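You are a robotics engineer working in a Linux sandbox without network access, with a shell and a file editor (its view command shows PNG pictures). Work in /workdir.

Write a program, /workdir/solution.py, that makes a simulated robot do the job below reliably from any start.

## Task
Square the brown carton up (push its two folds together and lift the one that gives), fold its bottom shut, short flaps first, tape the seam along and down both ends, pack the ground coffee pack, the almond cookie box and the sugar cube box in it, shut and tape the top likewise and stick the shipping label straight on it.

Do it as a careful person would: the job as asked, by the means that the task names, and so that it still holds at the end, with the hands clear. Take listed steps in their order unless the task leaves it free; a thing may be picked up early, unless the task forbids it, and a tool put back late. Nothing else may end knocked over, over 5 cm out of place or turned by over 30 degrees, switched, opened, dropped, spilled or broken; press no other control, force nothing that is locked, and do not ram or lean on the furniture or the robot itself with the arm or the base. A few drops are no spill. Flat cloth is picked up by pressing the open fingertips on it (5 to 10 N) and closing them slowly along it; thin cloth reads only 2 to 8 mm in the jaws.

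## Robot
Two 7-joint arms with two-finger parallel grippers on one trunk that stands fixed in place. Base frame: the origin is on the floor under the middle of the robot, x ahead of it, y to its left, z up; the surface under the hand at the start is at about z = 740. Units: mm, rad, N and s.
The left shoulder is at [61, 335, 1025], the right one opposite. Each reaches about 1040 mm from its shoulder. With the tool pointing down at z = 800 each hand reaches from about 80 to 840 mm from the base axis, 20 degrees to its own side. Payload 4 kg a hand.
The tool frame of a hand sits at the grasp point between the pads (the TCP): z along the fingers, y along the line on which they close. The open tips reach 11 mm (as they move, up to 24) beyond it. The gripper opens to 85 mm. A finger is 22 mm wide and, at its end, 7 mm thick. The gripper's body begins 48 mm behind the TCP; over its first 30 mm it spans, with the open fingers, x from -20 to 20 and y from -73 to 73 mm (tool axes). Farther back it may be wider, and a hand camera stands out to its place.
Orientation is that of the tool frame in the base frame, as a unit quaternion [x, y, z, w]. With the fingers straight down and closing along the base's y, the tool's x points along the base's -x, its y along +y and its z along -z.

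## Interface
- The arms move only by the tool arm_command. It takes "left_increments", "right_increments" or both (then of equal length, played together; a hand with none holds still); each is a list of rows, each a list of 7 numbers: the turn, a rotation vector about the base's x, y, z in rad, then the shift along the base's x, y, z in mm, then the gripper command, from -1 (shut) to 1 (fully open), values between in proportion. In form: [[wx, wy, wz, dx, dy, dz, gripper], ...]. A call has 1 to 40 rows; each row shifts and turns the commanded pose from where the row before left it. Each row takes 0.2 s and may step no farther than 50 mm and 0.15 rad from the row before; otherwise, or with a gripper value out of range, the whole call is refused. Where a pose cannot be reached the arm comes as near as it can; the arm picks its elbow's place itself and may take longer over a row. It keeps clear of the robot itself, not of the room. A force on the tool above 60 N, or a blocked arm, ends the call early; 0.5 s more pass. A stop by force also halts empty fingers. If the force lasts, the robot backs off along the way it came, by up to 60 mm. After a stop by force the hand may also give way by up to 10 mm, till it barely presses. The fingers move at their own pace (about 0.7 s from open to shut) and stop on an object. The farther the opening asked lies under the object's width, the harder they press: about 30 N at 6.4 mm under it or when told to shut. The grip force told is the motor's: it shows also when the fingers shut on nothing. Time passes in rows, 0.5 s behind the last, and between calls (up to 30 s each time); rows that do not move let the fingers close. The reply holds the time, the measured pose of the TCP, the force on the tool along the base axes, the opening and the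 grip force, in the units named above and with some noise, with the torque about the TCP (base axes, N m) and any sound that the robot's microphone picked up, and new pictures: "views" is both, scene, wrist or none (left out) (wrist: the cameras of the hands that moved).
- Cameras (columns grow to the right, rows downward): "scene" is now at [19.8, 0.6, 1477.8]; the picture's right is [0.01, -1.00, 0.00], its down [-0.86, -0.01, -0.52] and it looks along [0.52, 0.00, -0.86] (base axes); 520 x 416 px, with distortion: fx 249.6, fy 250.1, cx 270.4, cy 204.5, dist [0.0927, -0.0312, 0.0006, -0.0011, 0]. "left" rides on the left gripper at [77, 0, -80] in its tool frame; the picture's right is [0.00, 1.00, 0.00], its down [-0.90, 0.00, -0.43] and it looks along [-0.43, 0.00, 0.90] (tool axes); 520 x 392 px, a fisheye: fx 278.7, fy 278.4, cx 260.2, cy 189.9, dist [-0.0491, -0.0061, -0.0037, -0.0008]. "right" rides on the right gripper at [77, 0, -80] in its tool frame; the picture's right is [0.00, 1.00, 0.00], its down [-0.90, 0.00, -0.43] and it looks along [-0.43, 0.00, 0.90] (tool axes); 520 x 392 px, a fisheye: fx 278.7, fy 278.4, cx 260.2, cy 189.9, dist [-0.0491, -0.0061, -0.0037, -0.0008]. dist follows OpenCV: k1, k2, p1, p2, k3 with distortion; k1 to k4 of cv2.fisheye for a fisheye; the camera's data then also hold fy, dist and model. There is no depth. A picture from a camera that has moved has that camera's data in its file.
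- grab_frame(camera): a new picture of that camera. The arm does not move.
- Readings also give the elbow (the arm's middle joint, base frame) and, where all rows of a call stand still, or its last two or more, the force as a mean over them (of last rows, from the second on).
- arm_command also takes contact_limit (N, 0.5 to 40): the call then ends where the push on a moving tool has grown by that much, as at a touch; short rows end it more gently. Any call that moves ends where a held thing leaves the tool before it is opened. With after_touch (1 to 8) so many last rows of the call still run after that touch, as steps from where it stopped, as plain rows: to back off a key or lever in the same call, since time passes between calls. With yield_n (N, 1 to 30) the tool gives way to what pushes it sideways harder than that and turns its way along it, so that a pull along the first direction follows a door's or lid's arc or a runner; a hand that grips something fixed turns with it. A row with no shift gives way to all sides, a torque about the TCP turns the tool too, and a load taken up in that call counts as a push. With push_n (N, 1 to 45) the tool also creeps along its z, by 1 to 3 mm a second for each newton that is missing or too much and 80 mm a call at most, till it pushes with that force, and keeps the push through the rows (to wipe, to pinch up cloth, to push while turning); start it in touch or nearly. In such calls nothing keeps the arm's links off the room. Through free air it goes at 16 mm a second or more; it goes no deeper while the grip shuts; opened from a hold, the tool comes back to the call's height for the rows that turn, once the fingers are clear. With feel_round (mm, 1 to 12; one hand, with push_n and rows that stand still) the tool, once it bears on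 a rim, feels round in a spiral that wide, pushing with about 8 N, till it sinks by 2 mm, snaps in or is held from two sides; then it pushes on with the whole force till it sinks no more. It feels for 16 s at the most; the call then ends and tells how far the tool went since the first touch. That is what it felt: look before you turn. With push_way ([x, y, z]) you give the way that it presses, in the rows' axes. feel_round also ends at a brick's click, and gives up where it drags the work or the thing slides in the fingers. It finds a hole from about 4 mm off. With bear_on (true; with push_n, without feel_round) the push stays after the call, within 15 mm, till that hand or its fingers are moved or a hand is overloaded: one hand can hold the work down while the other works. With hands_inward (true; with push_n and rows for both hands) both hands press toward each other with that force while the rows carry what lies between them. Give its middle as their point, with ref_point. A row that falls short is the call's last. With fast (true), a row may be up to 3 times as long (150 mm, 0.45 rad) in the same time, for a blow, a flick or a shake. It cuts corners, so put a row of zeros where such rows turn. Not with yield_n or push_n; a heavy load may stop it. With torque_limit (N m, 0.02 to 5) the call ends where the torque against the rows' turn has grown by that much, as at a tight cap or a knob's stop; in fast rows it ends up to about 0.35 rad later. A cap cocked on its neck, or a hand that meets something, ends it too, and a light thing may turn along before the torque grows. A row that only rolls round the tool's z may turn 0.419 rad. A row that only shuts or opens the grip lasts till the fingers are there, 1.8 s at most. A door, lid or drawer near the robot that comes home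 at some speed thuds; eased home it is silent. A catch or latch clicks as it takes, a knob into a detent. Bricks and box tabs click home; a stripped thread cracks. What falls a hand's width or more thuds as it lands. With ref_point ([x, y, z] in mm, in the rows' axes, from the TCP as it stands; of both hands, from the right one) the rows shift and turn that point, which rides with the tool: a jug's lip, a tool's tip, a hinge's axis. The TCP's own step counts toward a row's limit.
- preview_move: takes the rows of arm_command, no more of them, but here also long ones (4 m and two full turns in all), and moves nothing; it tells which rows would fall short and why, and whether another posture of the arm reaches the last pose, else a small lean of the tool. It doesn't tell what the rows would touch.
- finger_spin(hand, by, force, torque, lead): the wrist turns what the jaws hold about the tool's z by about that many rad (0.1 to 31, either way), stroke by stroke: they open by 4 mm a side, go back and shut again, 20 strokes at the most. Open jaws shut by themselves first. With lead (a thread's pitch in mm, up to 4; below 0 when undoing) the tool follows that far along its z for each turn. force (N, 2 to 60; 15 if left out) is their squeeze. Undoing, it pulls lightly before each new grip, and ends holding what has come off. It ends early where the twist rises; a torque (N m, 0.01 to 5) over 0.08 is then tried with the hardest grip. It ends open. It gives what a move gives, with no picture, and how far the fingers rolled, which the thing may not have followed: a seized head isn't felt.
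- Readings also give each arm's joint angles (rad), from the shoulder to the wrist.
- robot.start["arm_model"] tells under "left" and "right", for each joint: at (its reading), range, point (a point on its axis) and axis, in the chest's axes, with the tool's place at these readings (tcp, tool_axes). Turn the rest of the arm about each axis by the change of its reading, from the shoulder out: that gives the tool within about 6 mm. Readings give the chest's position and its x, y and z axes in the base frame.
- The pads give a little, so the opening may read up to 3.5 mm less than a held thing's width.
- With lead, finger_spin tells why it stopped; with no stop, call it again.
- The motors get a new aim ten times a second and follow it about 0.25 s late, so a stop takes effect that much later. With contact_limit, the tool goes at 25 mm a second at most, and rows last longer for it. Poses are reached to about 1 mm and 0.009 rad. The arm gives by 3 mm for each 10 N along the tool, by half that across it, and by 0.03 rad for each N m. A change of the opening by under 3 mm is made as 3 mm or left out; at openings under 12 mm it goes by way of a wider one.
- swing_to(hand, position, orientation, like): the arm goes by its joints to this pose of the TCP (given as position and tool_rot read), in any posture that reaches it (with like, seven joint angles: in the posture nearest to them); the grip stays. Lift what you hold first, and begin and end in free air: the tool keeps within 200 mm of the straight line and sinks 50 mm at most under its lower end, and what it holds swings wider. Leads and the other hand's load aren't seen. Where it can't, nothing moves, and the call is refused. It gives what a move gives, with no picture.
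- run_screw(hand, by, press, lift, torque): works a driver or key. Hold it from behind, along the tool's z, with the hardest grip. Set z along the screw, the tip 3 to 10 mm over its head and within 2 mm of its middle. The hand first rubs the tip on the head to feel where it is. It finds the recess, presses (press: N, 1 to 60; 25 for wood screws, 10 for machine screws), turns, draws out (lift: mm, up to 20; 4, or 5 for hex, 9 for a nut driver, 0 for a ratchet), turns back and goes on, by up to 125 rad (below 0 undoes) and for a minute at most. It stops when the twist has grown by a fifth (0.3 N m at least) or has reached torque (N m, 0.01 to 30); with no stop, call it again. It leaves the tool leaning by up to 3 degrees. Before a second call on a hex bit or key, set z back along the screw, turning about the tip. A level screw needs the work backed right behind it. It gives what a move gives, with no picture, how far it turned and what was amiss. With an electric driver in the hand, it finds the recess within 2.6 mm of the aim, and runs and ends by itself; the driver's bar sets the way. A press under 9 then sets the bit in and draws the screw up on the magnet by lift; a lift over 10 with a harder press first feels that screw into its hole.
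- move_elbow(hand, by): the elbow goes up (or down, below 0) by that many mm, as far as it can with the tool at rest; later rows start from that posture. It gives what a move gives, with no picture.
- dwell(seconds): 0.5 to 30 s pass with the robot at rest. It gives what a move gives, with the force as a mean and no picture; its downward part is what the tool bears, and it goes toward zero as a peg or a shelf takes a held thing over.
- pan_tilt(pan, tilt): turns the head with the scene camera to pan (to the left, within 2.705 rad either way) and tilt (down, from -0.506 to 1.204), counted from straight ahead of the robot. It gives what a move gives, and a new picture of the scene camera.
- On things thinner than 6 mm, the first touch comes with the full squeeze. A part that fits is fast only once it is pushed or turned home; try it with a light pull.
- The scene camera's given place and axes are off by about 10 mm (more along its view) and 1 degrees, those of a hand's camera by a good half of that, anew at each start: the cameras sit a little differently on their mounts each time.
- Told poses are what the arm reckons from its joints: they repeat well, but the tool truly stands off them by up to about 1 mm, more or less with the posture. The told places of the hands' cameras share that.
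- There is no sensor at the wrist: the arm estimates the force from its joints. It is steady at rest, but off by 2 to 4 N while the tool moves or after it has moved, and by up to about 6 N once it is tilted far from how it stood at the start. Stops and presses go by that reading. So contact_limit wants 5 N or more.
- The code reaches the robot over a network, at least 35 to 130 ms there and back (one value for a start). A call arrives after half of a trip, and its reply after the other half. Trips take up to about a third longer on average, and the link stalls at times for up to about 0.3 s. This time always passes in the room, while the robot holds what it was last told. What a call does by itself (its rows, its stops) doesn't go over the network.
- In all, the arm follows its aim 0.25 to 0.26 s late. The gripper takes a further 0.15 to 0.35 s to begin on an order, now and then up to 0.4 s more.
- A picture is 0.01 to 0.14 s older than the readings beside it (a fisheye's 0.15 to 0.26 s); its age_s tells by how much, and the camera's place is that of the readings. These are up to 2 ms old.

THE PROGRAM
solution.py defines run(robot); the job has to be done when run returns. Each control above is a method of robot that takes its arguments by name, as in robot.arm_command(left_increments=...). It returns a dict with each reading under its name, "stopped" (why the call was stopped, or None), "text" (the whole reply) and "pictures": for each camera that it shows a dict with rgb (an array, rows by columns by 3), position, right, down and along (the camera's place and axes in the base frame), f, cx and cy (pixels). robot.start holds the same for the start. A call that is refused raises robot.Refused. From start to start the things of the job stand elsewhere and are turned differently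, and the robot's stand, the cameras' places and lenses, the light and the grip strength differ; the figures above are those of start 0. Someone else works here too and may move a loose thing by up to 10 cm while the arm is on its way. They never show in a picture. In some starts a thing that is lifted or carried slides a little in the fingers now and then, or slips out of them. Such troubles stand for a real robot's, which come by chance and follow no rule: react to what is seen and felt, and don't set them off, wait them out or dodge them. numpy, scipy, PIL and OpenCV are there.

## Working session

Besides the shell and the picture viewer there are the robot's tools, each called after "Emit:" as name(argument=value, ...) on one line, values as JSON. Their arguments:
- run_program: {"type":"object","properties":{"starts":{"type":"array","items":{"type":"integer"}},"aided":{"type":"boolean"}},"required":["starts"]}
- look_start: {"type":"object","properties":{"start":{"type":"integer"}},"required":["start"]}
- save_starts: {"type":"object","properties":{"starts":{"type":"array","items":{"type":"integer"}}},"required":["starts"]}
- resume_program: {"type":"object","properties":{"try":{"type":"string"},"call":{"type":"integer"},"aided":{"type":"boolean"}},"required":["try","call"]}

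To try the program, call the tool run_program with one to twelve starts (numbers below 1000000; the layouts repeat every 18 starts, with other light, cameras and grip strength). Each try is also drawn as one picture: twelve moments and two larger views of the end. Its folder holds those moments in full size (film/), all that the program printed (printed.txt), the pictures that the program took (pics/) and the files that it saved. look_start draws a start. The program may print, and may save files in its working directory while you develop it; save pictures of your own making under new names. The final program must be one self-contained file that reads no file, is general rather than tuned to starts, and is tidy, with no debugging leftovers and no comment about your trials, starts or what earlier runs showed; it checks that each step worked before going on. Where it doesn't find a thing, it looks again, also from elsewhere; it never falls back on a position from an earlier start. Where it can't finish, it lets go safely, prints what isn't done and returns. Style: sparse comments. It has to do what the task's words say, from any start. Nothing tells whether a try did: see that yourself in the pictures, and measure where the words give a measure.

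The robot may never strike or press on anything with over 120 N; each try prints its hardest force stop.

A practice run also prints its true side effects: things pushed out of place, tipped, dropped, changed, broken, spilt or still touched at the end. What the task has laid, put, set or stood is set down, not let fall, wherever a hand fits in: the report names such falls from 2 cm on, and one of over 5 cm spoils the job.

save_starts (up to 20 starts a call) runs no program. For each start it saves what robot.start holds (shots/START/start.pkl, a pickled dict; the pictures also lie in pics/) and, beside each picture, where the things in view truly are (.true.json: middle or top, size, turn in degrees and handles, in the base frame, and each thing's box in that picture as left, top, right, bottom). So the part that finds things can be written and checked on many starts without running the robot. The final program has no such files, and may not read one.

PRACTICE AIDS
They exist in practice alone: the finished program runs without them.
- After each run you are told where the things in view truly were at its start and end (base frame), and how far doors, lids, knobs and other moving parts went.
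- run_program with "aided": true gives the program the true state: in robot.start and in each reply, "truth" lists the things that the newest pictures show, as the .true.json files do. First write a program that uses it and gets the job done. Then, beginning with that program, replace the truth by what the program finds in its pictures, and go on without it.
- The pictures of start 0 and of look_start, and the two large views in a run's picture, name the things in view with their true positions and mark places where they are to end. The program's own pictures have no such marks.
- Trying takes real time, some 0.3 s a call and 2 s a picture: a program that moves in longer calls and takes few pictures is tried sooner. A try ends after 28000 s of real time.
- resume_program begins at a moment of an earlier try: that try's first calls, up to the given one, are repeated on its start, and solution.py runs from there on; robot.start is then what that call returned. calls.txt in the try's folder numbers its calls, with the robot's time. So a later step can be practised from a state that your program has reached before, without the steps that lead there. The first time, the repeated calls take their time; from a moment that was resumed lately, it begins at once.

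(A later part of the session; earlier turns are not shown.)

```bash
cd /workdir && sed -n 1,420p src/70_job.py
```

```text
class Job:
    def __init__(self, robot):
        self.bot = Bot(robot)
        self.eyes = Eyes(self.bot)
        self.places, self.box, self.depth = {}, None, None
        self.droops = (0, 35)
        self.gun, self.loaded = None, ()

    def others(self, *names):
        return {k: v for k, v in self.places.items() if k not in names}

    def park(self, *hands):
        spots = {h: vec(450, -60 + 440 * SIDE[h], 1060) for h in hands}
        paths = {h: [(p, FORWARD, 85)] for h, p in spots.items() if norm(p - self.bot.p[h]) > 10}
        if paths:
            self.bot.travel(paths)

    def guesses(self, name):
        """Yields where to look for a thing: where it was, where the head sees it, then all over the table."""
        if name in self.places:
            yield self.places.pop(name)
        self.park(*HANDS)
        for place in self.eyes.search(name):
            yield place
            self.park(*HANDS)
        yield from (Place(x, y, 0) for y in (150, -50, -250, -450) for x in (440, 620, 800))

    def peer(self, name):
        """Measures a thing with a hand's camera from close by, and searches for it if need be."""
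        height = 965 if name in (*GOODS, "label") else SAFE + 20
        for guess in self.guesses(name):
            for _ in range(2):
                point = middle(name, guess) + Z * 40
                h = "left" if point[1] > -170 else "right"
                self.park(OTHER[h])
                self.bot.travel({h: [peering_pose(h, point, height)]}, settle=1, strict=False)
                place = self.eyes.find(name, guess, [h])
                if not place:
                    break
                if norm(place.c - guess.c) < 65:
                    self.places[name] = place
                    return
                guess = place
        raise Trouble("the %s isn't to be found" % name)

    def refind(self, name, cams):
        """Looks at a thing once more; tells whether it still lies where it did."""
        before, now = self.places[name], self.eyes.find(name, self.places[name], cams)
        if not now:
            self.peer(name)
            return False
        self.places[name] = now
        return norm(now.c - before.c) < 14 and abs(wrap(now.yaw - before.yaw)) < 6

    def survey(self):
        """Finds all things from the head, then has the hands' cameras look closer."""
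        self.park(*HANDS)
        self.places = self.eyes.survey()
        for name in (*GOODS, "label", "tape gun", "flat carton"):
            self.peer(name)
        leaflet = self.eyes.align(self.places) or next(self.eyes.search("leaflet"), None)
        if leaflet:
            self.places["leaflet"] = leaflet
        dbg_found(self.bot, "leaflet", leaflet, 0)
        self.depth = ground(self.places)

    def clear(self):
        """Sets aside those of the goods that lie where the carton has to stand or that it would put out of reach."""
        bot = self.bot
        spot = working_place(bot.arm, self.others("flat carton", *GOODS), self.depth, RIM_UP, self.droops)
        for k, (name, size) in enumerate(GOODS.items()):
            place, room = self.places[name], Room({**self.others("flat carton", *list(GOODS)[:k + 1]), "open carton": spot})
            free = Room({"open carton": spot}).gap(place.put(footprint(size))) > 40
            if free and (grasping(bot.arm, room, place, size) or dragging(bot.arm, room, self.depth, place, size)):
                continue
            for _ in range(3):
                try:
                    h = self.pick(name)
                    goal = spare_place(bot.arm, h, Room({**self.others(name), "open carton": spot}), self.depth, size)
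                    dbg("   aside", name, h, goal.c, goal.yaw)
                    self.put_down(h, name, grasp_pose(goal, size), 130)
                    self.places[name] = goal
                    self.refind(name, [h])
                    break
                except Slipped:
                    self.withdraw()
                    self.peer(name)

    def slide(self, goal):
        """Drags the flat carton under the fingertips of both hands."""
        bot, flat = self.bot, self.places["flat carton"]
        turn = wrap(-90 - flat.toward(goal, 0.5).yaw)

        def way(h, z):
            return [press_pose(h, slide_place(self.places["flat carton"], goal, k), turn, z) for k in np.linspace(0, 1, 6)]
        bot.travel({h: way(h, 110)[:1] + way(h, 6) for h in HANDS}, 880, settle=1)
        if not self.refind("flat carton", HANDS):
            return
        bot.both(lambda h: way(h, 25)[:1], step=30)
        bot.both(lambda h: way(h, 5.5)[:1], step=6, settle=1)
        bot.both(lambda h: way(h, 5.5), step=18, turn=0.08, settle=1)
        bot.both(lambda h: way(h, 110)[-1:], settle=1)
        self.places["flat carton"] = goal
        self.refind("flat carton", HANDS)

    def take_folds(self, high):
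        """Brings the fingertips against both folds, higher than their creases by high, and gives the carton's place as they feel it."""
        bot = self.bot
        for _ in range(6):
            flat = self.places["flat carton"]
            goal = squaring_place(bot.arm, self.places)
            if goal is not flat:
                self.slide(goal)
                continue

            def folds(h, z=0, gap=8):
                flat = self.places["flat carton"]
                return shifted(lifter_pose(flat, 0, 200 + gap) if h == "left" else blocker_pose(flat, 17, gap + 1), Z * (z + high[h]))
            ways = opening_paths(flat)
            bot.travel({h: [folds(h, 85), folds(h), *ways[h][::4], ways[h][-1]] for h in HANDS}, 870, settle=1)
            if not self.refind("flat carton", HANDS):
                continue
            bot.both(lambda h: [folds(h, 62)])
            down = not bot.both(lambda h: [folds(h)], step=8, touch=12) and all(bot.p[h][2] < folds(h)[0][2] + 3 for h in HANDS)
            if down and bot.both(lambda h: [folds(h, 0, -9)], step=4, touch=8):
                flat = self.places["flat carton"]
                return flat.moved(np.mean([(bot.p[h] - folds(h, 0, 0)[0]) @ flat.e1 for h in HANDS]), 0)
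            bot.both(lambda h: [shifted(bot.pose(h), Z * 90)])
        raise Trouble("the flat carton can't be taken by its folds")

    def open_folds(self):
        """Pushes the folds together and lifts the left one. If it doesn't give, they are taken anew at other heights."""
        bot = self.bot
        for high in ((0, 0), (-1.2, 1), (0.8, -1.2), (-1.2, -1.2), (0.8, 1)):
            high = dict(zip(HANDS, high))
            flat = self.take_folds(high)
            ways = {h: [shifted(pose, Z * high[h]) for pose in way] for h, way in opening_paths(flat).items()}
            bot.both(lambda h: ways[h][:11], step=25, settle=1)
            dbg("   give %.1f" % bot.give())
            dbg_peek(bot, "half")
            if -3 < bot.give() < 20:
                bot.both(lambda h: opening_paths(flat)[h][11:], step=25, settle=1)
                return flat
            bot.both(lambda h: ways[h][10::-1], step=25)
            bot.both(lambda h: [shifted(ways[h][0], Z * z - flat.e1 * SIDE[h] * 16) for z in (0, 90)], step=25)
        raise Trouble("the flat carton doesn't give")

    def square(self):
        """Opens the carton into a tube and bends that past upright so that it stays open."""
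        bot, flat = self.bot, self.open_folds()
        dbg_peek(bot, "open")
        bot.go("right", bending_pose(flat, 105, 35), bending_pose(flat, 105, 10), step=40)
        bot.go("right", *(bending_pose(flat, a) for a in (105, 109, 114)), step=8)
        dbg_peek(bot, "taken")
        bot.play({"left": [shifted(bot.pose("left"), Z * 30 - flat.e1 * 60)], "right": [bending_pose(flat, a) for a in (120, 125, 129)]}, step=20, settle=1)
        dbg_peek(bot, "bent")
        bot.wait(12)
        bot.go("right", *(bending_pose(flat, a) for a in range(125, 99, -5)), bending_pose(flat, 94, 8), bending_pose(flat, 92, 45), step=14)
        self.box = flat.moved(170 - SHOVE, 0, 90)
        dbg_peek(bot, "free")
        del self.places["flat carton"]
        self.overlook(208)
        self.see("right", "squared up", tube_looks)

    def overlook(self, top):
        """Brings the right hand's camera over the carton; the left hand waits beside it."""
        p = self.bot.p["left"]
        aside = vec(430, max(p[1], self.box.c[1] + 270), max(p[2], 1000))
        self.bot.travel({"right": [overlook_pose(self.box, top)], "left": [(aside, FORWARD, 85)]}, 1000, settle=1)

    def see(self, cam, state, looks, *free):
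        box = self.eyes.carton(cam, self.box, looks, *free)
        if not box:
            raise Trouble("the carton isn't " + state)
        self.box = box

    def see_open(self, rim, splay):
        self.overlook(rim + 70)
        self.see("right", "standing open", *open_shape(rim, 0, splay))

    def see_taped(self, top):
        self.overlook(top)
        self.see("right", "standing shut", lambda: shut_looks(top, True))
        if not self.eyes.taped(self.box, top):
            raise Trouble("the seam isn't taped")

    def carry(self, path, down):
        """Takes the carton between both hands along path(hand, gap) and sets it down at down(hand, lift, gap)."""
        bot = self.bot
        bot.travel({h: [shifted(path(h, 45)[0], Z * 60), *path(h, -6)[::3], down(h, 0, -6), down(h, 60, 45)] for h in HANDS})
        bot.both(lambda h: path(h, 45)[:1] + path(h, 22)[:1], settle=3)
        free = dict(bot.force)
        for gap in (-6, -10, -14):
            bot.both(lambda h: path(h, gap)[:1], step=6, settle=3)
            squeeze = np.mean([(bot.force[h] - free[h]) @ self.box.e2 * SIDE[h] for h in HANDS])
            dbg("   squeeze %.1f at %d" % (squeeze, gap))
            if squeeze > 6:
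                break
        else:
            raise Trouble("the hands don't hold the carton")
        ways, self.loaded = {h: path(h, gap) + [down(h, 12, gap)] for h in HANDS}, HANDS
        for k in range(0, len(ways["left"]), 5):
            bot.both(lambda h: ways[h][k:k + 5], step=22, turn=0.1, settle=1)
            dbg("   give %.1f" % bot.give())
            if MOCK and not dbg("   mock"): continue
            if bot.give() < 3 and not bot.last["stopped"]:
                raise Slipped("the carton slipped from between the hands")
        dbg_peek(bot, "over")
        bot.both(lambda h: [down(h, -2, gap)], step=4, settle=1)
        self.loaded = ()
        dbg_peek(bot, "set")
        bot.both(lambda h: [shifted(bot.pose(h), down(h, 0, 8)[0] - down(h, 0, gap)[0])], step=8)
        bot.both(lambda h: [down(h, 25, 30), down(h, 130, 60)], step=35)

    def stand(self):
        """Squares the tube between the hands and stands it bottom up."""
        tube, spot = self.box, working_place(self.bot.arm, self.places, self.depth, RIM_DOWN, self.droops)
        self.carry(lambda h, gap: standing_path(h, tube, spot, gap), lambda h, lift, gap: clamp_pose(h, spot, 121 + lift, 180, gap, *STAND_HOLD))
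        self.box = spot
        self.see_open(RIM_DOWN, 0)

    def flip(self):
        box, spot = self.box, working_place(self.bot.arm, self.places, self.depth, RIM_UP, self.droops)
        self.carry(lambda h, gap: flipping_path(h, box, spot, gap), lambda h, lift, gap: clamp_pose(h, spot, 55 + lift, 0, gap, *FLIP_HOLD))
        self.box = spot
        self.see_open(RIM_UP, 0)

    def turn(self, spot):
        """Moves the upright carton to another place."""
        box = self.box
        self.carry(lambda h, gap: [clamp_pose(h, box.toward(spot, k), 55 + lift, 0, gap, *FLIP_HOLD) for k, lift in ((0, 0), (0, 12), (0.5, 12))],
                   lambda h, lift, gap: clamp_pose(h, spot, 55 + lift, 0, gap, *FLIP_HOLD))
        self.box = spot
        self.see_taped(RIM_UP + 4)

    def spread(self, rim, angle):
        """Bends the long flaps outward: their creases give, and there is room for a hand."""
        bot, flaps = self.bot, spread_flaps(self.box, rim)
        bot.travel({h: [shifted(f.pose(0, 8), Z * 60 - f.out * 50), f.pose(0, 8), f.pose(angle)] for h, f in flaps.items()}, TABLE + rim + 144)
        bot.both(lambda h: [shifted(flaps[h].pose(0, 8), Z * 50), flaps[h].pose(0, 8)], step=20)
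        bot.both(lambda h: [flaps[h].pose(a) for a in np.linspace(0, angle, 6)], step=14, settle=angle // 14)
        dbg_peek(bot, "spread")
        bot.both(lambda h: [flaps[h].pose(0.7 * angle), flaps[h].pose(0.4 * angle), shifted(flaps[h].pose(0.35 * angle), Z * 80)], step=25)
        self.see_open(rim, 0.45 * angle)

    def fold_short(self, rim, splay):
        """Folds both short flaps at once, then holds them down with the open right hand."""
        bot, box = self.bot, self.box
        short, long = short_flaps(box, rim), long_flaps(box, rim)
        ways = {h: [shifted(f.pose(0, 22), Z * 50), f.pose(0, 22), f.pose(120), *long[h].approach(splay), long[h].pose(90)] for h, f in short.items()}
        ways["left"] += [*span_approach(box, rim), span_pose(box, rim), side_pose(box, rim)]
        bot.travel(ways, TABLE + rim + 120)
        bot.both(lambda h: [short[h].pose(0, 22)], step=25)
        bot.both(lambda h: [short[h].pose(a) for a in range(0, 121, 15)], step=14, settle=12)
        dbg_peek(bot, "short")
        off = {h: [f.pose(70), shifted(f.pose(60), Z * 75)] for h, f in short.items()}
        bot.play({"left": off["left"] + long["left"].approach(splay)[:1], "right": off["right"] + [holding_pose(box, rim, 135)]}, step=40, settle=1)
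        self.see("right", "standing with its short flaps folded", *open_shape(rim, -60, splay * 2 / 3))
        bot.play({"left": long_flaps(self.box, rim)["left"].approach(splay), "right": [holding_pose(self.box, rim, 70)]}, step=40)
        bot.go("right", holding_pose(self.box, rim, 0), step=14, settle=1)
        dbg_peek(bot, "pressed")

    def shut(self, rim, splay):
        """Folds the short flaps, then the long ones, which stand out by up to splay; the left hand stays on the seam."""
        self.fold_short(rim, splay)
        bot, box = self.bot, self.box
        long, onto, span = long_flaps(box, rim), span_approach(box, rim), span_pose(box, rim)

        def fold(h):
            return [long[h].pose(a) for a in range(-splay, 91, 15)] + [long[h].pose(90, -3 - 5 * (h == "left"))]
        bot.go("left", *fold("left"), step=16, settle=1)
        dbg_peek(bot, "long 1")
        bot.go("right", holding_pose(box, rim, 115), *long["right"].approach(splay))
        bot.go("right", *fold("right"), step=16, settle=6)
        dbg_peek(bot, "long 2")
        off = {h: [f.pose(60), shifted(f.pose(45), Z * 40)] for h, f in long.items()}
        bot.play({"left": off["left"] + onto[:1], "right": off["right"] + [(box.at(0, -210, rim + 130), FORWARD, 60)]})
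        bot.go("left", onto[1], settle=2)
        free = bot.force["left"][2]
        bot.go("left", shifted(span, Z * 20), shifted(span, -Z * 15), step=12, settle=3)
        bot.shift("left", Z * np.clip((bot.force["left"][2] - free - 24) / 2, -8, 5), settle=3)
        dbg_peek(bot, "span %.1f" % (bot.force["left"][2] - free))
        if not 10 < bot.force["left"][2] - free < 40:
            raise Trouble("the flaps don't shut")
        self.see("left", "shut", lambda: shut_looks(rim + 4, False))

    def fetch_gun(self, then):
        bot = self.bot

        def grip(z):
            gun = self.places["tape gun"]
            return gun.at(*GUN_GRIP[:2], 29 + GUN_GRIP[2] + z), gun.R @ FORWARD, 55
        for _ in range(5):
            bot.travel({"right": [grip(110), grip(0), grip(250), *then]}, 960, settle=1)
            if not self.refind("tape gun", ["right"]):
                continue
            bot.go("right", grip(50))
            if not bot.go("right", grip(0), step=8, touch=15) and 16 < bot.jaws("right", 0, 6) < 28:
                bot.go("right", (*grip(120)[:2], 0), (*grip(270)[:2], 0), step=35, settle=2)
                self.gun = self.eyes.gun()
                if self.gun:
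                    return
                if bot.width["right"] > 10:
                    bot.go("right", (*grip(120)[:2], 0))
                    bot.go("right", (*grip(0)[:2], 0), step=10, settle=1)
            bot.jaws("right", 55)
        raise Trouble("the tape gun can't be taken")

    def return_gun(self):
        """Lowers the gun onto its place; if its nose hangs, it turns level in the fingers as it lands."""
        bot, gun = self.bot, self.gun
        home, self.gun = self.places["tape gun"].moved(0.3 * gun.droop, 0), None

        def grip(z):
            return home.at(*gun.p[:2], max(29 + gun.p[2], 27) + z), home.R @ FORWARD, 0
        hang = 205 * sind(max(gun.droop, 0))
        bot.travel({"right": [grip(250), grip(0)]}, carrying=True)
        bot.go("right", grip(hang + 20), carrying=True)
        bot.go("right", grip(0), step=10, settle=1)
        bot.jaws("right", 55)
        bot.shift("right", Z * 110, settle=1)
        self.refind("tape gun", ["right"])

    def roll(self, *marks, **how):
        """Moves the gun's roller through marks (along, height, lean); gives how far it is held off the last, along the carton's axes."""
        self.bot.go("right", *(self.gun.pose(self.box, *m) for m in marks), carrying=True, **how)
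        dbg_roller(self.bot, self.gun, self.box, marks[-1])
        return self.box.local(self.gun.roller(self.bot.p["right"], self.bot.R["right"])) - (marks[-1][0], 0, marks[-1][1])

    def lay(self, *marks, step):
        """Rolls through the marks; tells whether tape was heard to come off the roll."""
        self.bot.heard = ""
        self.roll(*marks, step=step, settle=2)
        return "rip" in self.bot.heard

    def bear(self, along, z, lean, free=0):
        """Moves the roller against the end wall till it bears on it firmly; gives its mark and where it touches."""
        out = math.copysign(1, along)
        for _ in range(5):
            give = self.roll((along, z, lean), step=4, settle=2)[0]
            if out * (give - free) > 6:
                return along, along + give
            along -= out * min(8 - out * (give - free), 7)
        raise Trouble("the tape gun doesn't meet the carton")

    def tape_far_end(self, top):
        """Sticks the tape to the far wall and rolls it up onto the top; gives the roller's height there."""
        self.bot.travel({"right": self.gun.course(self.box, top, FAR_LEAN)}, carrying=True)
        self.roll((142, top + 20, FAR_LEAN), (132, top - 50, FAR_LEAN), step=30, settle=2)
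        self.gun = self.eyes.gun() or self.gun
        far, touch = self.bear(110, top - 50, FAR_LEAN)
        self.box, far = self.box.moved(touch - ROLLER_END, 0), far - touch + ROLLER_END
        over = top + (6 if top > RIM_DOWN else 3)
        heard = self.lay((far, top - 3, FAR_LEAN), step=6)
        heard |= self.lay((far, top, FAR_LEAN), (far - 2, over - 2, FAR_LEAN), (far - 6, over, FAR_LEAN), (80, over, FAR_LEAN), step=4)
        if not heard:
            dbg("   NO RIP far")
        return over + np.clip(self.roll((78, over, FAR_LEAN), settle=1)[2] - 4.5, -4, 4)

    def tape_near_end(self, top, over):
        """Rolls the tape round the edge and down the near wall, and tilts the gun till its blade cuts."""
        free = self.roll((-105, over, NEAR_LEAN), (-113, over - 1, NEAR_LEAN), (-117, top - 2, NEAR_LEAN), (-117, top - 6, NEAR_LEAN), step=3, settle=2)[0]
        near = -108
        for _ in range(3):
            heard = False
            for start, end in ((6, 34), (34, 62)):
                near, _ = self.bear(near, top - start, NEAR_LEAN, min(free, 0))
                heard |= self.lay((near, top - end, NEAR_LEAN), step=5)
            if heard:
                break
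            dbg("   NO RIP near")
            self.roll((-119, top - 62, NEAR_LEAN), (-119, top - 6, NEAR_LEAN), step=8)
            near += 2
        else:
            raise Trouble("the tape doesn't stick to the near end")
        dbg_peek(self.bot, "down")
        for push, depth, lean in ((0, 61, -46), (0, 56, -42), (0, 52, -38), (2, 49, -35), (4, 46, -32)):
            self.roll((near + push, top - depth, lean), step=6, settle=2)
            if "snap" in self.bot.heard:
                return
        raise Trouble("the tape isn't cut")

    def tape(self, rim):
        """Tapes the seam from the far wall to the near one, while the left hand holds the carton."""
        bot, top = self.bot, rim + 4
        self.fetch_gun(Gun(droop=np.mean(self.droops)).course(self.box, top, FAR_LEAN))
        over = self.tape_far_end(top)
        self.roll((76, over, FAR_LEAN))
        box, side = self.box, side_pose(self.box, rim)
        around = (side[0] + box.e2 * 40 - box.e1 * 60 + Z * 60, tool(-Z - box.e2 * 0.5, -box.e1 - box.e2), 85)
        bot.play({"left": [shifted(bot.pose("left"), Z * 27), around, shifted(side, Z * 15)], "right": [bot.pose("right")]}, carrying="right")
        bot.go("left", shifted(side, -Z * 19), step=10, settle=2)
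        dbg_peek(bot, "side", "left")
        self.gun = self.eyes.gun() or self.gun
        if not self.lay((0, over, FAR_LEAN), (-96, over, NEAR_LEAN), step=8):
            raise Trouble("no tape comes off the roll")
        self.tape_near_end(top, over)
        self.roll((-135, top - 55, -38), step=8, strict=False)
        dbg_peek(bot, "cut")
        self.roll((-135, top - 30, -30, -120), (-80, top + 20, -25, -170), step=30, strict=False)
        self.droops = (self.gun.droop,)
        bot.go("left", shifted(side, Z * 30 + box.e2 * 30), shifted(side, Z * 100 + box.e2 * 80))
        self.return_gun()
        dbg_inspect(self, rim)
        self.see_taped(top)

    def drag(self, name, room):
        bot, size = self.bot, GOODS[name]
        choice = dragging(bot.arm, room, self.depth, self.places[name], size)
        if not choice:
            raise Trouble("the %s is out of reach" % name)
        h, R, d = choice
        dbg("   drag", name, h, d)

        def over(z):
            return drag_pose(R, self.places[name], size, z)
        self.park(OTHER[h])
        bot.travel({h: [over(90), over(0), shifted(over(0), d), shifted(over(150), d)]}, 990, settle=1)
```

```bash
cd /workdir && sed -n 420,600p src/70_job.py && cat src/50_paths.py
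```

```text
        bot.travel({h: [over(90), over(0), shifted(over(0), d), shifted(over(150), d)]}, 990, settle=1)
        if self.refind(name, [h]):
            bot.go(h, over(15), step=30)
            if bot.go(h, over(-8), step=4, touch=5):
                bot.go(h, shifted(bot.pose(h), -Z * 3), shifted(bot.pose(h), d - Z * 3), step=8, settle=1)
                self.places[name] = Place(*(self.places[name].c + d)[:2], self.places[name].yaw)
            bot.shift(h, Z * 110, settle=1)
            self.refind(name, [h])

    def pick(self, name, then=()):
        """Takes one of the goods with a hand that also reaches the poses in then, and tells which; one that lies badly is dragged first."""
        bot, size = self.bot, GOODS[name]

        def grasp(z):
            return grasp_pose(self.places[name], size, z)
        for _ in range(8):
            room = Room({**self.others(name), **({"open carton": self.box} if self.box else {})})
            choice = grasping(bot.arm, room, self.places[name], size, then)
            if not choice:
                self.drag(name, room)
                continue
            h, self.places[name] = choice
            self.park(OTHER[h])
            bot.travel({h: [grasp(85), grasp(0), grasp(200)]}, 990, settle=1)
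            if not self.refind(name, [h]):
                continue
            bot.go(h, grasp(35))
            if not bot.go(h, grasp(0), step=8, touch=10) and abs(bot.jaws(h, size[1] - 8) + 1.5 - size[1]) < 5:
                self.loaded = (h,)
                bot.go(h, (*grasp(215)[:2], bot.grip[h]), step=35, settle=1, carrying=True)
                return h
            bot.jaws(h, size[1] + 18)
        raise Trouble("the %s can't be taken" % name)

    def put_down(self, h, name, pose, height):
        """Brings one of the goods from that height over the pose down to it, till it touches, and lets go."""
        bot, down = self.bot, (*pose[:2], self.bot.grip[h])
        bot.travel({h: [shifted(down, Z * height), down]}, 965, settle=1, carrying=True)
        if bot.width[h] < GOODS[name][1] - 6:
            raise Slipped("the %s slipped out" % name)
        slid, hang = self.eyes.slip(h, name) or (0 * Z, 15)
        down = shifted(down, -down[1] @ slid)
        bot.go(h, shifted(down, Z * height), shifted(down, Z * (20 + hang)), step=20, carrying=True)
        bot.go(h, shifted(down, -Z * 8), step=4, touch=6)
        dbg_peek(bot, "stowed", h)
        bot.jaws(h, GOODS[name][1] + 12)
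        self.loaded = ()
        bot.shift(h, Z * height, step=30, settle=1)

    def stow(self, name, along, level):
        for _ in range(3):
            try:
                pose = stow_pose(self.box, GOODS[name], along, level)
                h = self.pick(name, [shifted(pose, Z * (200 - level))])
                self.put_down(h, name, pose, 200 - level)
            except Slipped:
                self.withdraw()
                self.overlook(RIM_UP + 70)
                h = "right"
            self.box = self.eyes.carton(h, self.box, *open_shape(RIM_UP, 0, SPLAY * 2 / 3)) or self.box
            if self.eyes.packed(h, name, self.box):
                del self.places[name]
                return
            self.peer(name)
        raise Trouble("the %s doesn't get into the carton" % name)

    def pack(self):
        coffee, cookies, sugar = GOODS
        self.stow(coffee, 36, FLOOR)
        self.stow(cookies, -36, FLOOR)
        self.stow(sugar, 31, FLOOR + GOODS[coffee][2])
        self.see_open(RIM_UP, SPLAY * 2 / 3)

    def take_label(self, goal, top):
        """Takes the label by its free end and gives the left hand's pose that holds it straight, just over the goal."""
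        bot = self.bot
        for _ in range(4):
            self.peer("label")
            self.park("right")
            label = self.places["label"]
            way = label_path(label, self.box)
            bot.travel({"left": way}, 960)
            bot.go("left", way[1], settle=1)
            if norm((self.eyes.find("label", label, ["left"]) or label).c - label.c) < 22:
                break
            bot.go("left", way[0])
        else:
            raise Trouble("the label can't be taken")
        beside, on, lay = label_poses(label, goal, top)
        bot.go("left", beside, step=25)
        bot.go("left", on, step=10, settle=1)
        bot.jaws("left", 0, 5)
        bot.shift("left", Z * 20, step=7)
        bot.go("left", (*shifted(dipped(on, 125, 27), -label.e1 * 20)[:2], 0), step=30, settle=1)
        bot.travel({"left": [dipped(lay, 80, 20), shifted(lay, Z * 30), lay, shifted(lay, -goal.e1 * 40)]}, 930, step=35, carrying=True)
        inward = goal.moved(0, -10)
        bot.go("left", shifted(lay, Z * 30 + inward.c - goal.c), step=25, strict=False)
        bot.travel({"right": [overlook_pose(inward, top + 20)]}, 1000, settle=1)
        held = self.eyes.label(inward, top + 28)
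        if not held:
            raise Trouble("the label isn't in the hand")
        turn = rot(Z, goal.yaw - held.yaw)
        return goal.c + turn @ (bot.p["left"] - held.c) * (1, 1, 0) + Z * (lay[0][2] - TABLE), turn @ lay[1], 0

    def label(self):
        """Holds the label to a long flap while the other hand sticks it, then presses it all over."""
        bot, top = self.bot, RIM_UP + 4
        spot = labelling_place(bot.arm, self.places, self.box)
        if spot is not self.box:
            self.turn(spot)
        box, goal = self.box, self.box.moved(0, 38)
        lay = self.take_label(goal, top)
        finger = tips_at(tool(-Z + box.e2 * 0.6, -box.e2), goal.at(28, -5, top), 0, 11)
        bot.travel({"right": [shifted(finger, Z * 80 - box.e2 * 50), finger]}, 960)
        bot.go("left", shifted(lay, Z * 30), lay, step=8, settle=1)
        dbg_peek(bot, "label down", "right")
        bot.go("right", shifted(finger, Z * 25), step=25)
        bot.go("right", shifted(finger, -Z * 10), step=4, touch=8)
        bot.go("left", (lay[0] + Z * 3, lay[1], 16), settle=3)
        bot.shift("left", -box.e1 * 40, step=6, strict=False)
        dbg_peek(bot, "label free", "right")
        bot.play({"left": [dipped(shifted(bot.pose("left"), box.e1 * 15), 60, 20)], "right": [shifted(finger, Z * 40)]}, strict=False)
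        bot.go("left", tips_at(tool(-Z - box.e2 * 0.5, box.e1), box.at(20, 220, top + 110), 16), strict=False)
        for along in (36, 0, -36):
            dab = tips_at(tool(-Z, box.e1), goal.at(along, 0, top), 26)
            bot.go("right", shifted(dab, Z * 25), shifted(dab, Z * 8), step=25)
            bot.go("right", shifted(dab, -Z * 12), step=4, touch=8)
            bot.go("right", shifted(dab, Z * 25), step=15)
        bot.travel({"right": [overlook_pose(goal, top - 20)]}, 900, settle=1)
        stuck = self.eyes.label(goal, top)
        dbg_peek(bot, "label end")
        self.park(*HANDS)
        if not stuck or norm(stuck.c - goal.c) > 20 or abs(stuck.yaw - goal.yaw) > 8:
            raise Trouble("the label doesn't lie straight on the carton")

    def withdraw(self):
        """Opens the hands that held something and lifts them."""
        hands, self.loaded = self.loaded, ()
        self.bot.play({h: [(*self.bot.aim[h], 85)] for h in hands}, settle=3)
        self.bot.play({h: [raised(h, shifted(self.bot.pose(h), Y * SIDE[h] * 40 * (len(hands) - 1)), SAFE)] for h in hands}, strict=False)

    def let_go(self):
        """Sets down what the hands hold and takes them out of the way."""
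        bot = self.bot
        if self.loaded:
            bot.play({h: [shifted(bot.pose(h), Z * (TABLE + 25 - bot.p[h][2]))] for h in self.loaded}, step=8, touch=8, strict=False)
            self.withdraw()
        for h in HANDS:
            bot.go(h, raised(h, bot.pose(h), SAFE + 60), strict=False)
        if self.gun:
            self.return_gun()
        self.park(*HANDS)

    def steps(self):
        return (("finding the things", lambda: (self.survey(), self.clear())), ("squaring the carton", self.square), ("standing it bottom up", self.stand),
                ("folding the bottom", lambda: (self.spread(RIM_DOWN, 45), self.shut(RIM_DOWN, 30))), ("taping the bottom", lambda: self.tape(RIM_DOWN)),
                ("turning the carton over", self.flip), ("opening the top", lambda: self.spread(RIM_UP, 85)), ("packing", self.pack),
                ("folding the top", lambda: self.shut(RIM_UP, SPLAY)), ("taping the top", lambda: self.tape(RIM_UP)), ("labelling", self.label))


def run(robot):
    robot = dbg_robot(robot)
    job = Job(robot)
    steps = job.steps()
    for k, (name, step) in enumerate(steps):
        if dbg_stage(job, k, name): continue
        try:
            step()
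        except (Trouble, robot.Refused) as trouble:
            dbg_fail(job, trouble)
            print("Stopped: %s. Not done: %s." % (trouble, ", ".join(n for n, _ in steps[k:])))
            with contextlib.suppress(Trouble, robot.Refused):
                job.let_go()
            return
    dbg_stage(job, len(steps), "end")


STAND_HOLD, FLIP_HOLD = ((52, 0), 35, 1), ((0, 18), 45, 2)
RIM_UP, RIM_DOWN, FLOOR, SHOVE, SPLAY = 106, 172, 8, 165, 60


def press_pose(h, flat, turn, z):
    """Shut fingertips over the flat carton, the two hands side by side on a line turned against its length."""
    line = flat.moved(70, 0, turn)
    point = line.at(-90 * SIDE[h], 0, z)
    return touching(within_reach(h, point * (1, 1, 0) + Z * 860, tool(-Z, line.e2)), point, -Z, 0)


def lifter_axes(flat, angle):
    return rot(flat.e2, -np.interp(angle, (40, 85), (0, 20))) @ tool(-Z, flat.e1)


def lifter_pose(flat, angle, reach=193, back=0):
    """The left fingertips at the rim of the front wall, which stands at that angle on its hinge."""
    return tips_at(lifter_axes(flat, angle), flat.at(100 - back - reach * cosd(angle), 0, 3.2 + reach * sind(angle)), 50, 11)


def blocker_pose(flat, lean, gap, back=0):
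    """The right fingertips behind the right fold; at the least lean their edge is level with its crease."""
    R = tool(-Z * cosd(lean) - flat.e1 * sind(lean), -flat.e1)
    return tips_at(R, flat.at(240 - back + gap, 0, 2.3 + 22 * sind(lean)), 50, 11)


def opening_paths(flat):
    """Both hands from the folds to where the front wall stands upright; the carton slides to the left meanwhile."""
    left, right = [], []
    for a in (0, 3, 6, 10, *range(15, 90, 5), 89):
        k = np.clip((a - 25) / 55, 0, 1)
        left.append(lifter_pose(flat, a, 193, SHOVE * k))
        right.append(blocker_pose(flat, 17 + 29 * k, -5 + 7 * k, SHOVE * k))
    for a, gap in ((94, 6), (99, 14), (103, 26), (105, 45)):
        left.append(lifter_pose(flat, a, 193 + (a - 89) * 0.3, SHOVE))
        right.append(blocker_pose(flat, 46, gap, SHOVE))
    right += [shifted(right[-1], flat.e1 * a + Z * z) for a, z in ((40, 30), (120, 130), (150, 225))]
    return {"left": left + left[-1:] * 3, "right": right}


def bending_pose(flat, angle, lift=0):
    """The right fingertips on the top wall of the tube, close to its left fold."""
    along = np.interp(angle, (105, 114, 122, 129), (121, 128, 128, 120)) - SHOVE - 200 * cosd(angle)
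    return tips_at(tool(-Z - flat.e1 * 1.6, -flat.e1), flat.at(along, 0, 6.5 + lift + 200 * sind(angle)), 50, -11)


def clamp_pose(h, box, z, roll, gap, hold, most, firm):
    """A hand flat on a long wall. The carton's middle is z over the table; roll is 0 upright, 90 lying, 180 bottom up.
    hold is the hands' place across the carton and towards its top, most how steeply they come down on it when it stands."""
    inward, up, slope = -SIDE[h] * box.e2, Z * cosd(roll) + box.e1 * sind(roll), most * cosd(roll)
    grip = box.at(0, 0, z) + np.cross(up, box.e2) * hold[0] + up * hold[1]
    edge = math.copysign(11, slope)
    gap *= max(firm, 1 + 3 * sind(slope)**2) if gap < 0 else 1
    return tips_at(tool(inward * cosd(slope) - up * sind(slope), up), grip + up * edge - inward * (74 + gap), 60, edge)


def standing_path(h, tube, spot, gap):
    path = [clamp_pose(h, tube, z, 90, gap, *STAND_HOLD) for z in (104, 210)]
    return path + [clamp_pose(h, tube.toward(spot, k * k), 210, 90 + 90 * k, gap, *STAND_HOLD) for k in np.linspace(0, 1, 13)[1:]]


def flipping_path(h, box, spot, gap):
    """The carton is turned over in the air before the robot, where both wrists have room."""
    air = Place(450, -130, 3)
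    path = [clamp_pose(h, box, z, 180, gap, *FLIP_HOLD) for z in (121, 215)]
    for k in np.linspace(0, 1, 25)[1:]:
        there = min(1, 3.5 * k, 3.5 * (1 - k))
        path.append(clamp_pose(h, (box if k < 0.5 else spot).toward(air, there), 215 + 30 * there, 180 - 180 * k, gap, *FLIP_HOLD))
    return path


class Flap:
    """A hand's poses on a flap that it bends by some angle from upright, away from out. The hand leans to its own side."""

    def __init__(self, h, box, hinge, out, opening, reach, leans):
        self.side, self.across, self.hinge, self.out, self.opening, self.reach, self.leans = SIDE[h], box.e2, hinge, out, opening, reach, leans

    def pose(self, angle, lift=0):
        R = tool(-Z - self.across * self.side * np.interp(angle, (-45, 15), self.leans), -self.across)
        n, along = -Z * sind(angle) - self.out * cosd(angle), Z * cosd(angle) - self.out * sind(angle)
        return touching(R, self.hinge + along * self.reach - n * (4 + lift), n, self.opening)

    def approach(self, splay):
        """The way to the outer face of a flap that stands out by up to splay."""
        pose = self.pose(-splay, 18 - splay / 6)
        return [shifted(pose, self.out * splay * 0.45 + Z * 70), shifted(pose, self.out * splay * 0.45), pose]


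def short_flaps(box, rim):
    return {h: Flap(h, box, box.at(-100 * s, -8 * s, rim - 4), -box.e1 * s, 0, 46, (0.38, 0.38)) for h, s in SIDE.items()}


def long_flaps(box, rim):
    return {h: Flap(h, box, box.at(0, 70 * s, rim), box.e2 * s, 60, 50, (0.75, 1.2)) for h, s in SIDE.items()}


def spread_flaps(box, rim):
    return {h: Flap(h, box, box.at(0, 74 * s, rim), -box.e2 * s, 30, 48, (0.4, 0.4)) for h, s in SIDE.items()}


def holding_pose(box, rim, lift):
    """The open right hand along the carton, one finger on each short flap."""
    return tips_at(tool(-Z, -box.e2), box.at(0, -38, rim - 24 + lift), 85)


def span_pose(box, rim):
    """The open left hand across the seam, one finger on each long flap."""
    return tips_at(tool(-Z, -box.e1), box.at(-50, 0, rim + 4), 85)


def span_approach(box, rim):
    span = span_pose(box, rim)
    return [reaching("left", (span[0] + Z * 85 + box.e2 * 40, tool(-Z, -box.e1 - box.e2), 85)), reaching("left", shifted(span, Z * 55))]


def side_pose(box, rim):
    """The left hand on the left rim of the shut carton, clear of the seam."""
    return tips_at(tool(-Z - box.e2 * 0.9, -box.e2), box.at(0, 60, rim + 11), 85)


ROLLER, ROLLER_END = vec(141, -50, 0), 113.5
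GUN_GRIP, FAR_LEAN, NEAR_LEAN = vec(-43, -17, 1), -12, -62


class Gun:
    """The tape gun as the right hand holds it: the TCP's place and axes in the gun's frame."""

    def __init__(self, p=GUN_GRIP, droop=0):
        self.p, self.droop, self.R = p, droop, rot(Y, -droop) @ FORWARD

    def pose(self, box, a, z, lean, b=0):
        """The hand's pose with the roller at that place of the carton; lean 0 is nose down, below 0 nose ahead."""
        nose, back = -Z * cosd(lean) - box.e1 * sind(lean), box.e1 * cosd(lean) - Z * sind(lean)
        A = np.column_stack([nose, back, np.cross(nose, back)])
        return box.at(a, b, z) + A @ (self.p - ROLLER), A @ self.R, 0

    def roller(self, p, R):
        return p + R @ self.R.T @ (ROLLER - self.p)

    def course(self, box, top, lean):
        """The outline of the whole run, from beside the far wall to the cut."""
        marks = ((135, top + 70, -25, -100), (140, top + 20, -25), (140, top - 50, lean), (112, top - 50, lean), (112, top + 8, lean),
                 (0, top + 8, lean), (-110, top + 8, NEAR_LEAN), (-110, top - 64, NEAR_LEAN), (-110, top - 52, -38), (-135, top - 55, -38), (-135, top - 30, -30, -120))
        return [self.pose(box, *m) for m in marks]


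def label_poses(label, goal, top):
    """The left hand, its fingers dipping a little, beside the label's free end, on it, and holding it just over the goal."""
    d = rot(Z, -72) @ X
    R, corner = tool(d, np.cross(Z, d)), -39 * X - 12 * d
    on = tips_at(label.R @ R @ rot(X, 8), label.put(corner + Z * 75), 30)
    return shifted(on, label.R @ d * -44), on, tips_at(goal.R @ R @ rot(X, 15), goal.put(corner + Z * (top + 10)), 0)


def dipped(pose, lift, angle):
    """A level hand's pose, lifted and with its fingers turned down."""
    return pose[0] + Z * lift, pose[1] @ rot(X, angle), pose[2]


def label_path(label, box):
    beside, on, lay = label_poses(label, box.moved(0, 38), RIM_UP + 4)
    return [dipped(beside, 145, 27), dipped(beside, 50, 6), beside, on, dipped(on, 125, 27), dipped(lay, 80, 20), lay, shifted(lay, -box.e1 * 40)]


def overlook_pose(box, top):
    """The right hand with its camera straight over the carton."""
    R = tool(-Z + box.e1 * 0.2, box.e1)
    return box.at(25, 0, top + 235) - R @ LENS, R, 85


def peering_pose(h, point, height):
    """A hand at that height that points at a thing, leaning away from its shoulder as far as it must."""
    way = unit((point - SHOULDER[h]) * (1, 1, 0))
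    poses = [(point + (Z - way * slope) * (height - point[2]), tool(way * slope - Z, X), 85) for slope in np.linspace(0, 1.2, 13)]
    return next((pose for pose in poses if norm(wrist(h, pose)) < 690), poses[-1])


def grasp_pose(place, size, lift=0):
    """A hand on one of the goods, leaning so that its camera and its back stand out equally far."""
    R = tool(-Z + place.e1 * 0.17, place.e1)
    return (*tips_at(R, place.at(3, 0, size[2] - 22 + lift), size[1])[:2], size[1] + 18)


def drag_pose(R, place, size, lift):
    return touching(R, place.at(0, 0, size[2] + lift), -Z, 0)


def stow_pose(box, size, along, level):
    """A hand with one of the goods in the carton, leaning away from the nearer end."""
    place = box.moved(along, 0, -90)
    p, R, opening = grasp_pose(place, size)
    lean, middle = rot(box.e2, -along / 3), place.at(0, 0, size[2] / 2)
    return middle + lean @ (p - middle) + Z * (level + size[1] / 2 * sind(abs(along) / 3)), lean @ R, opening
```

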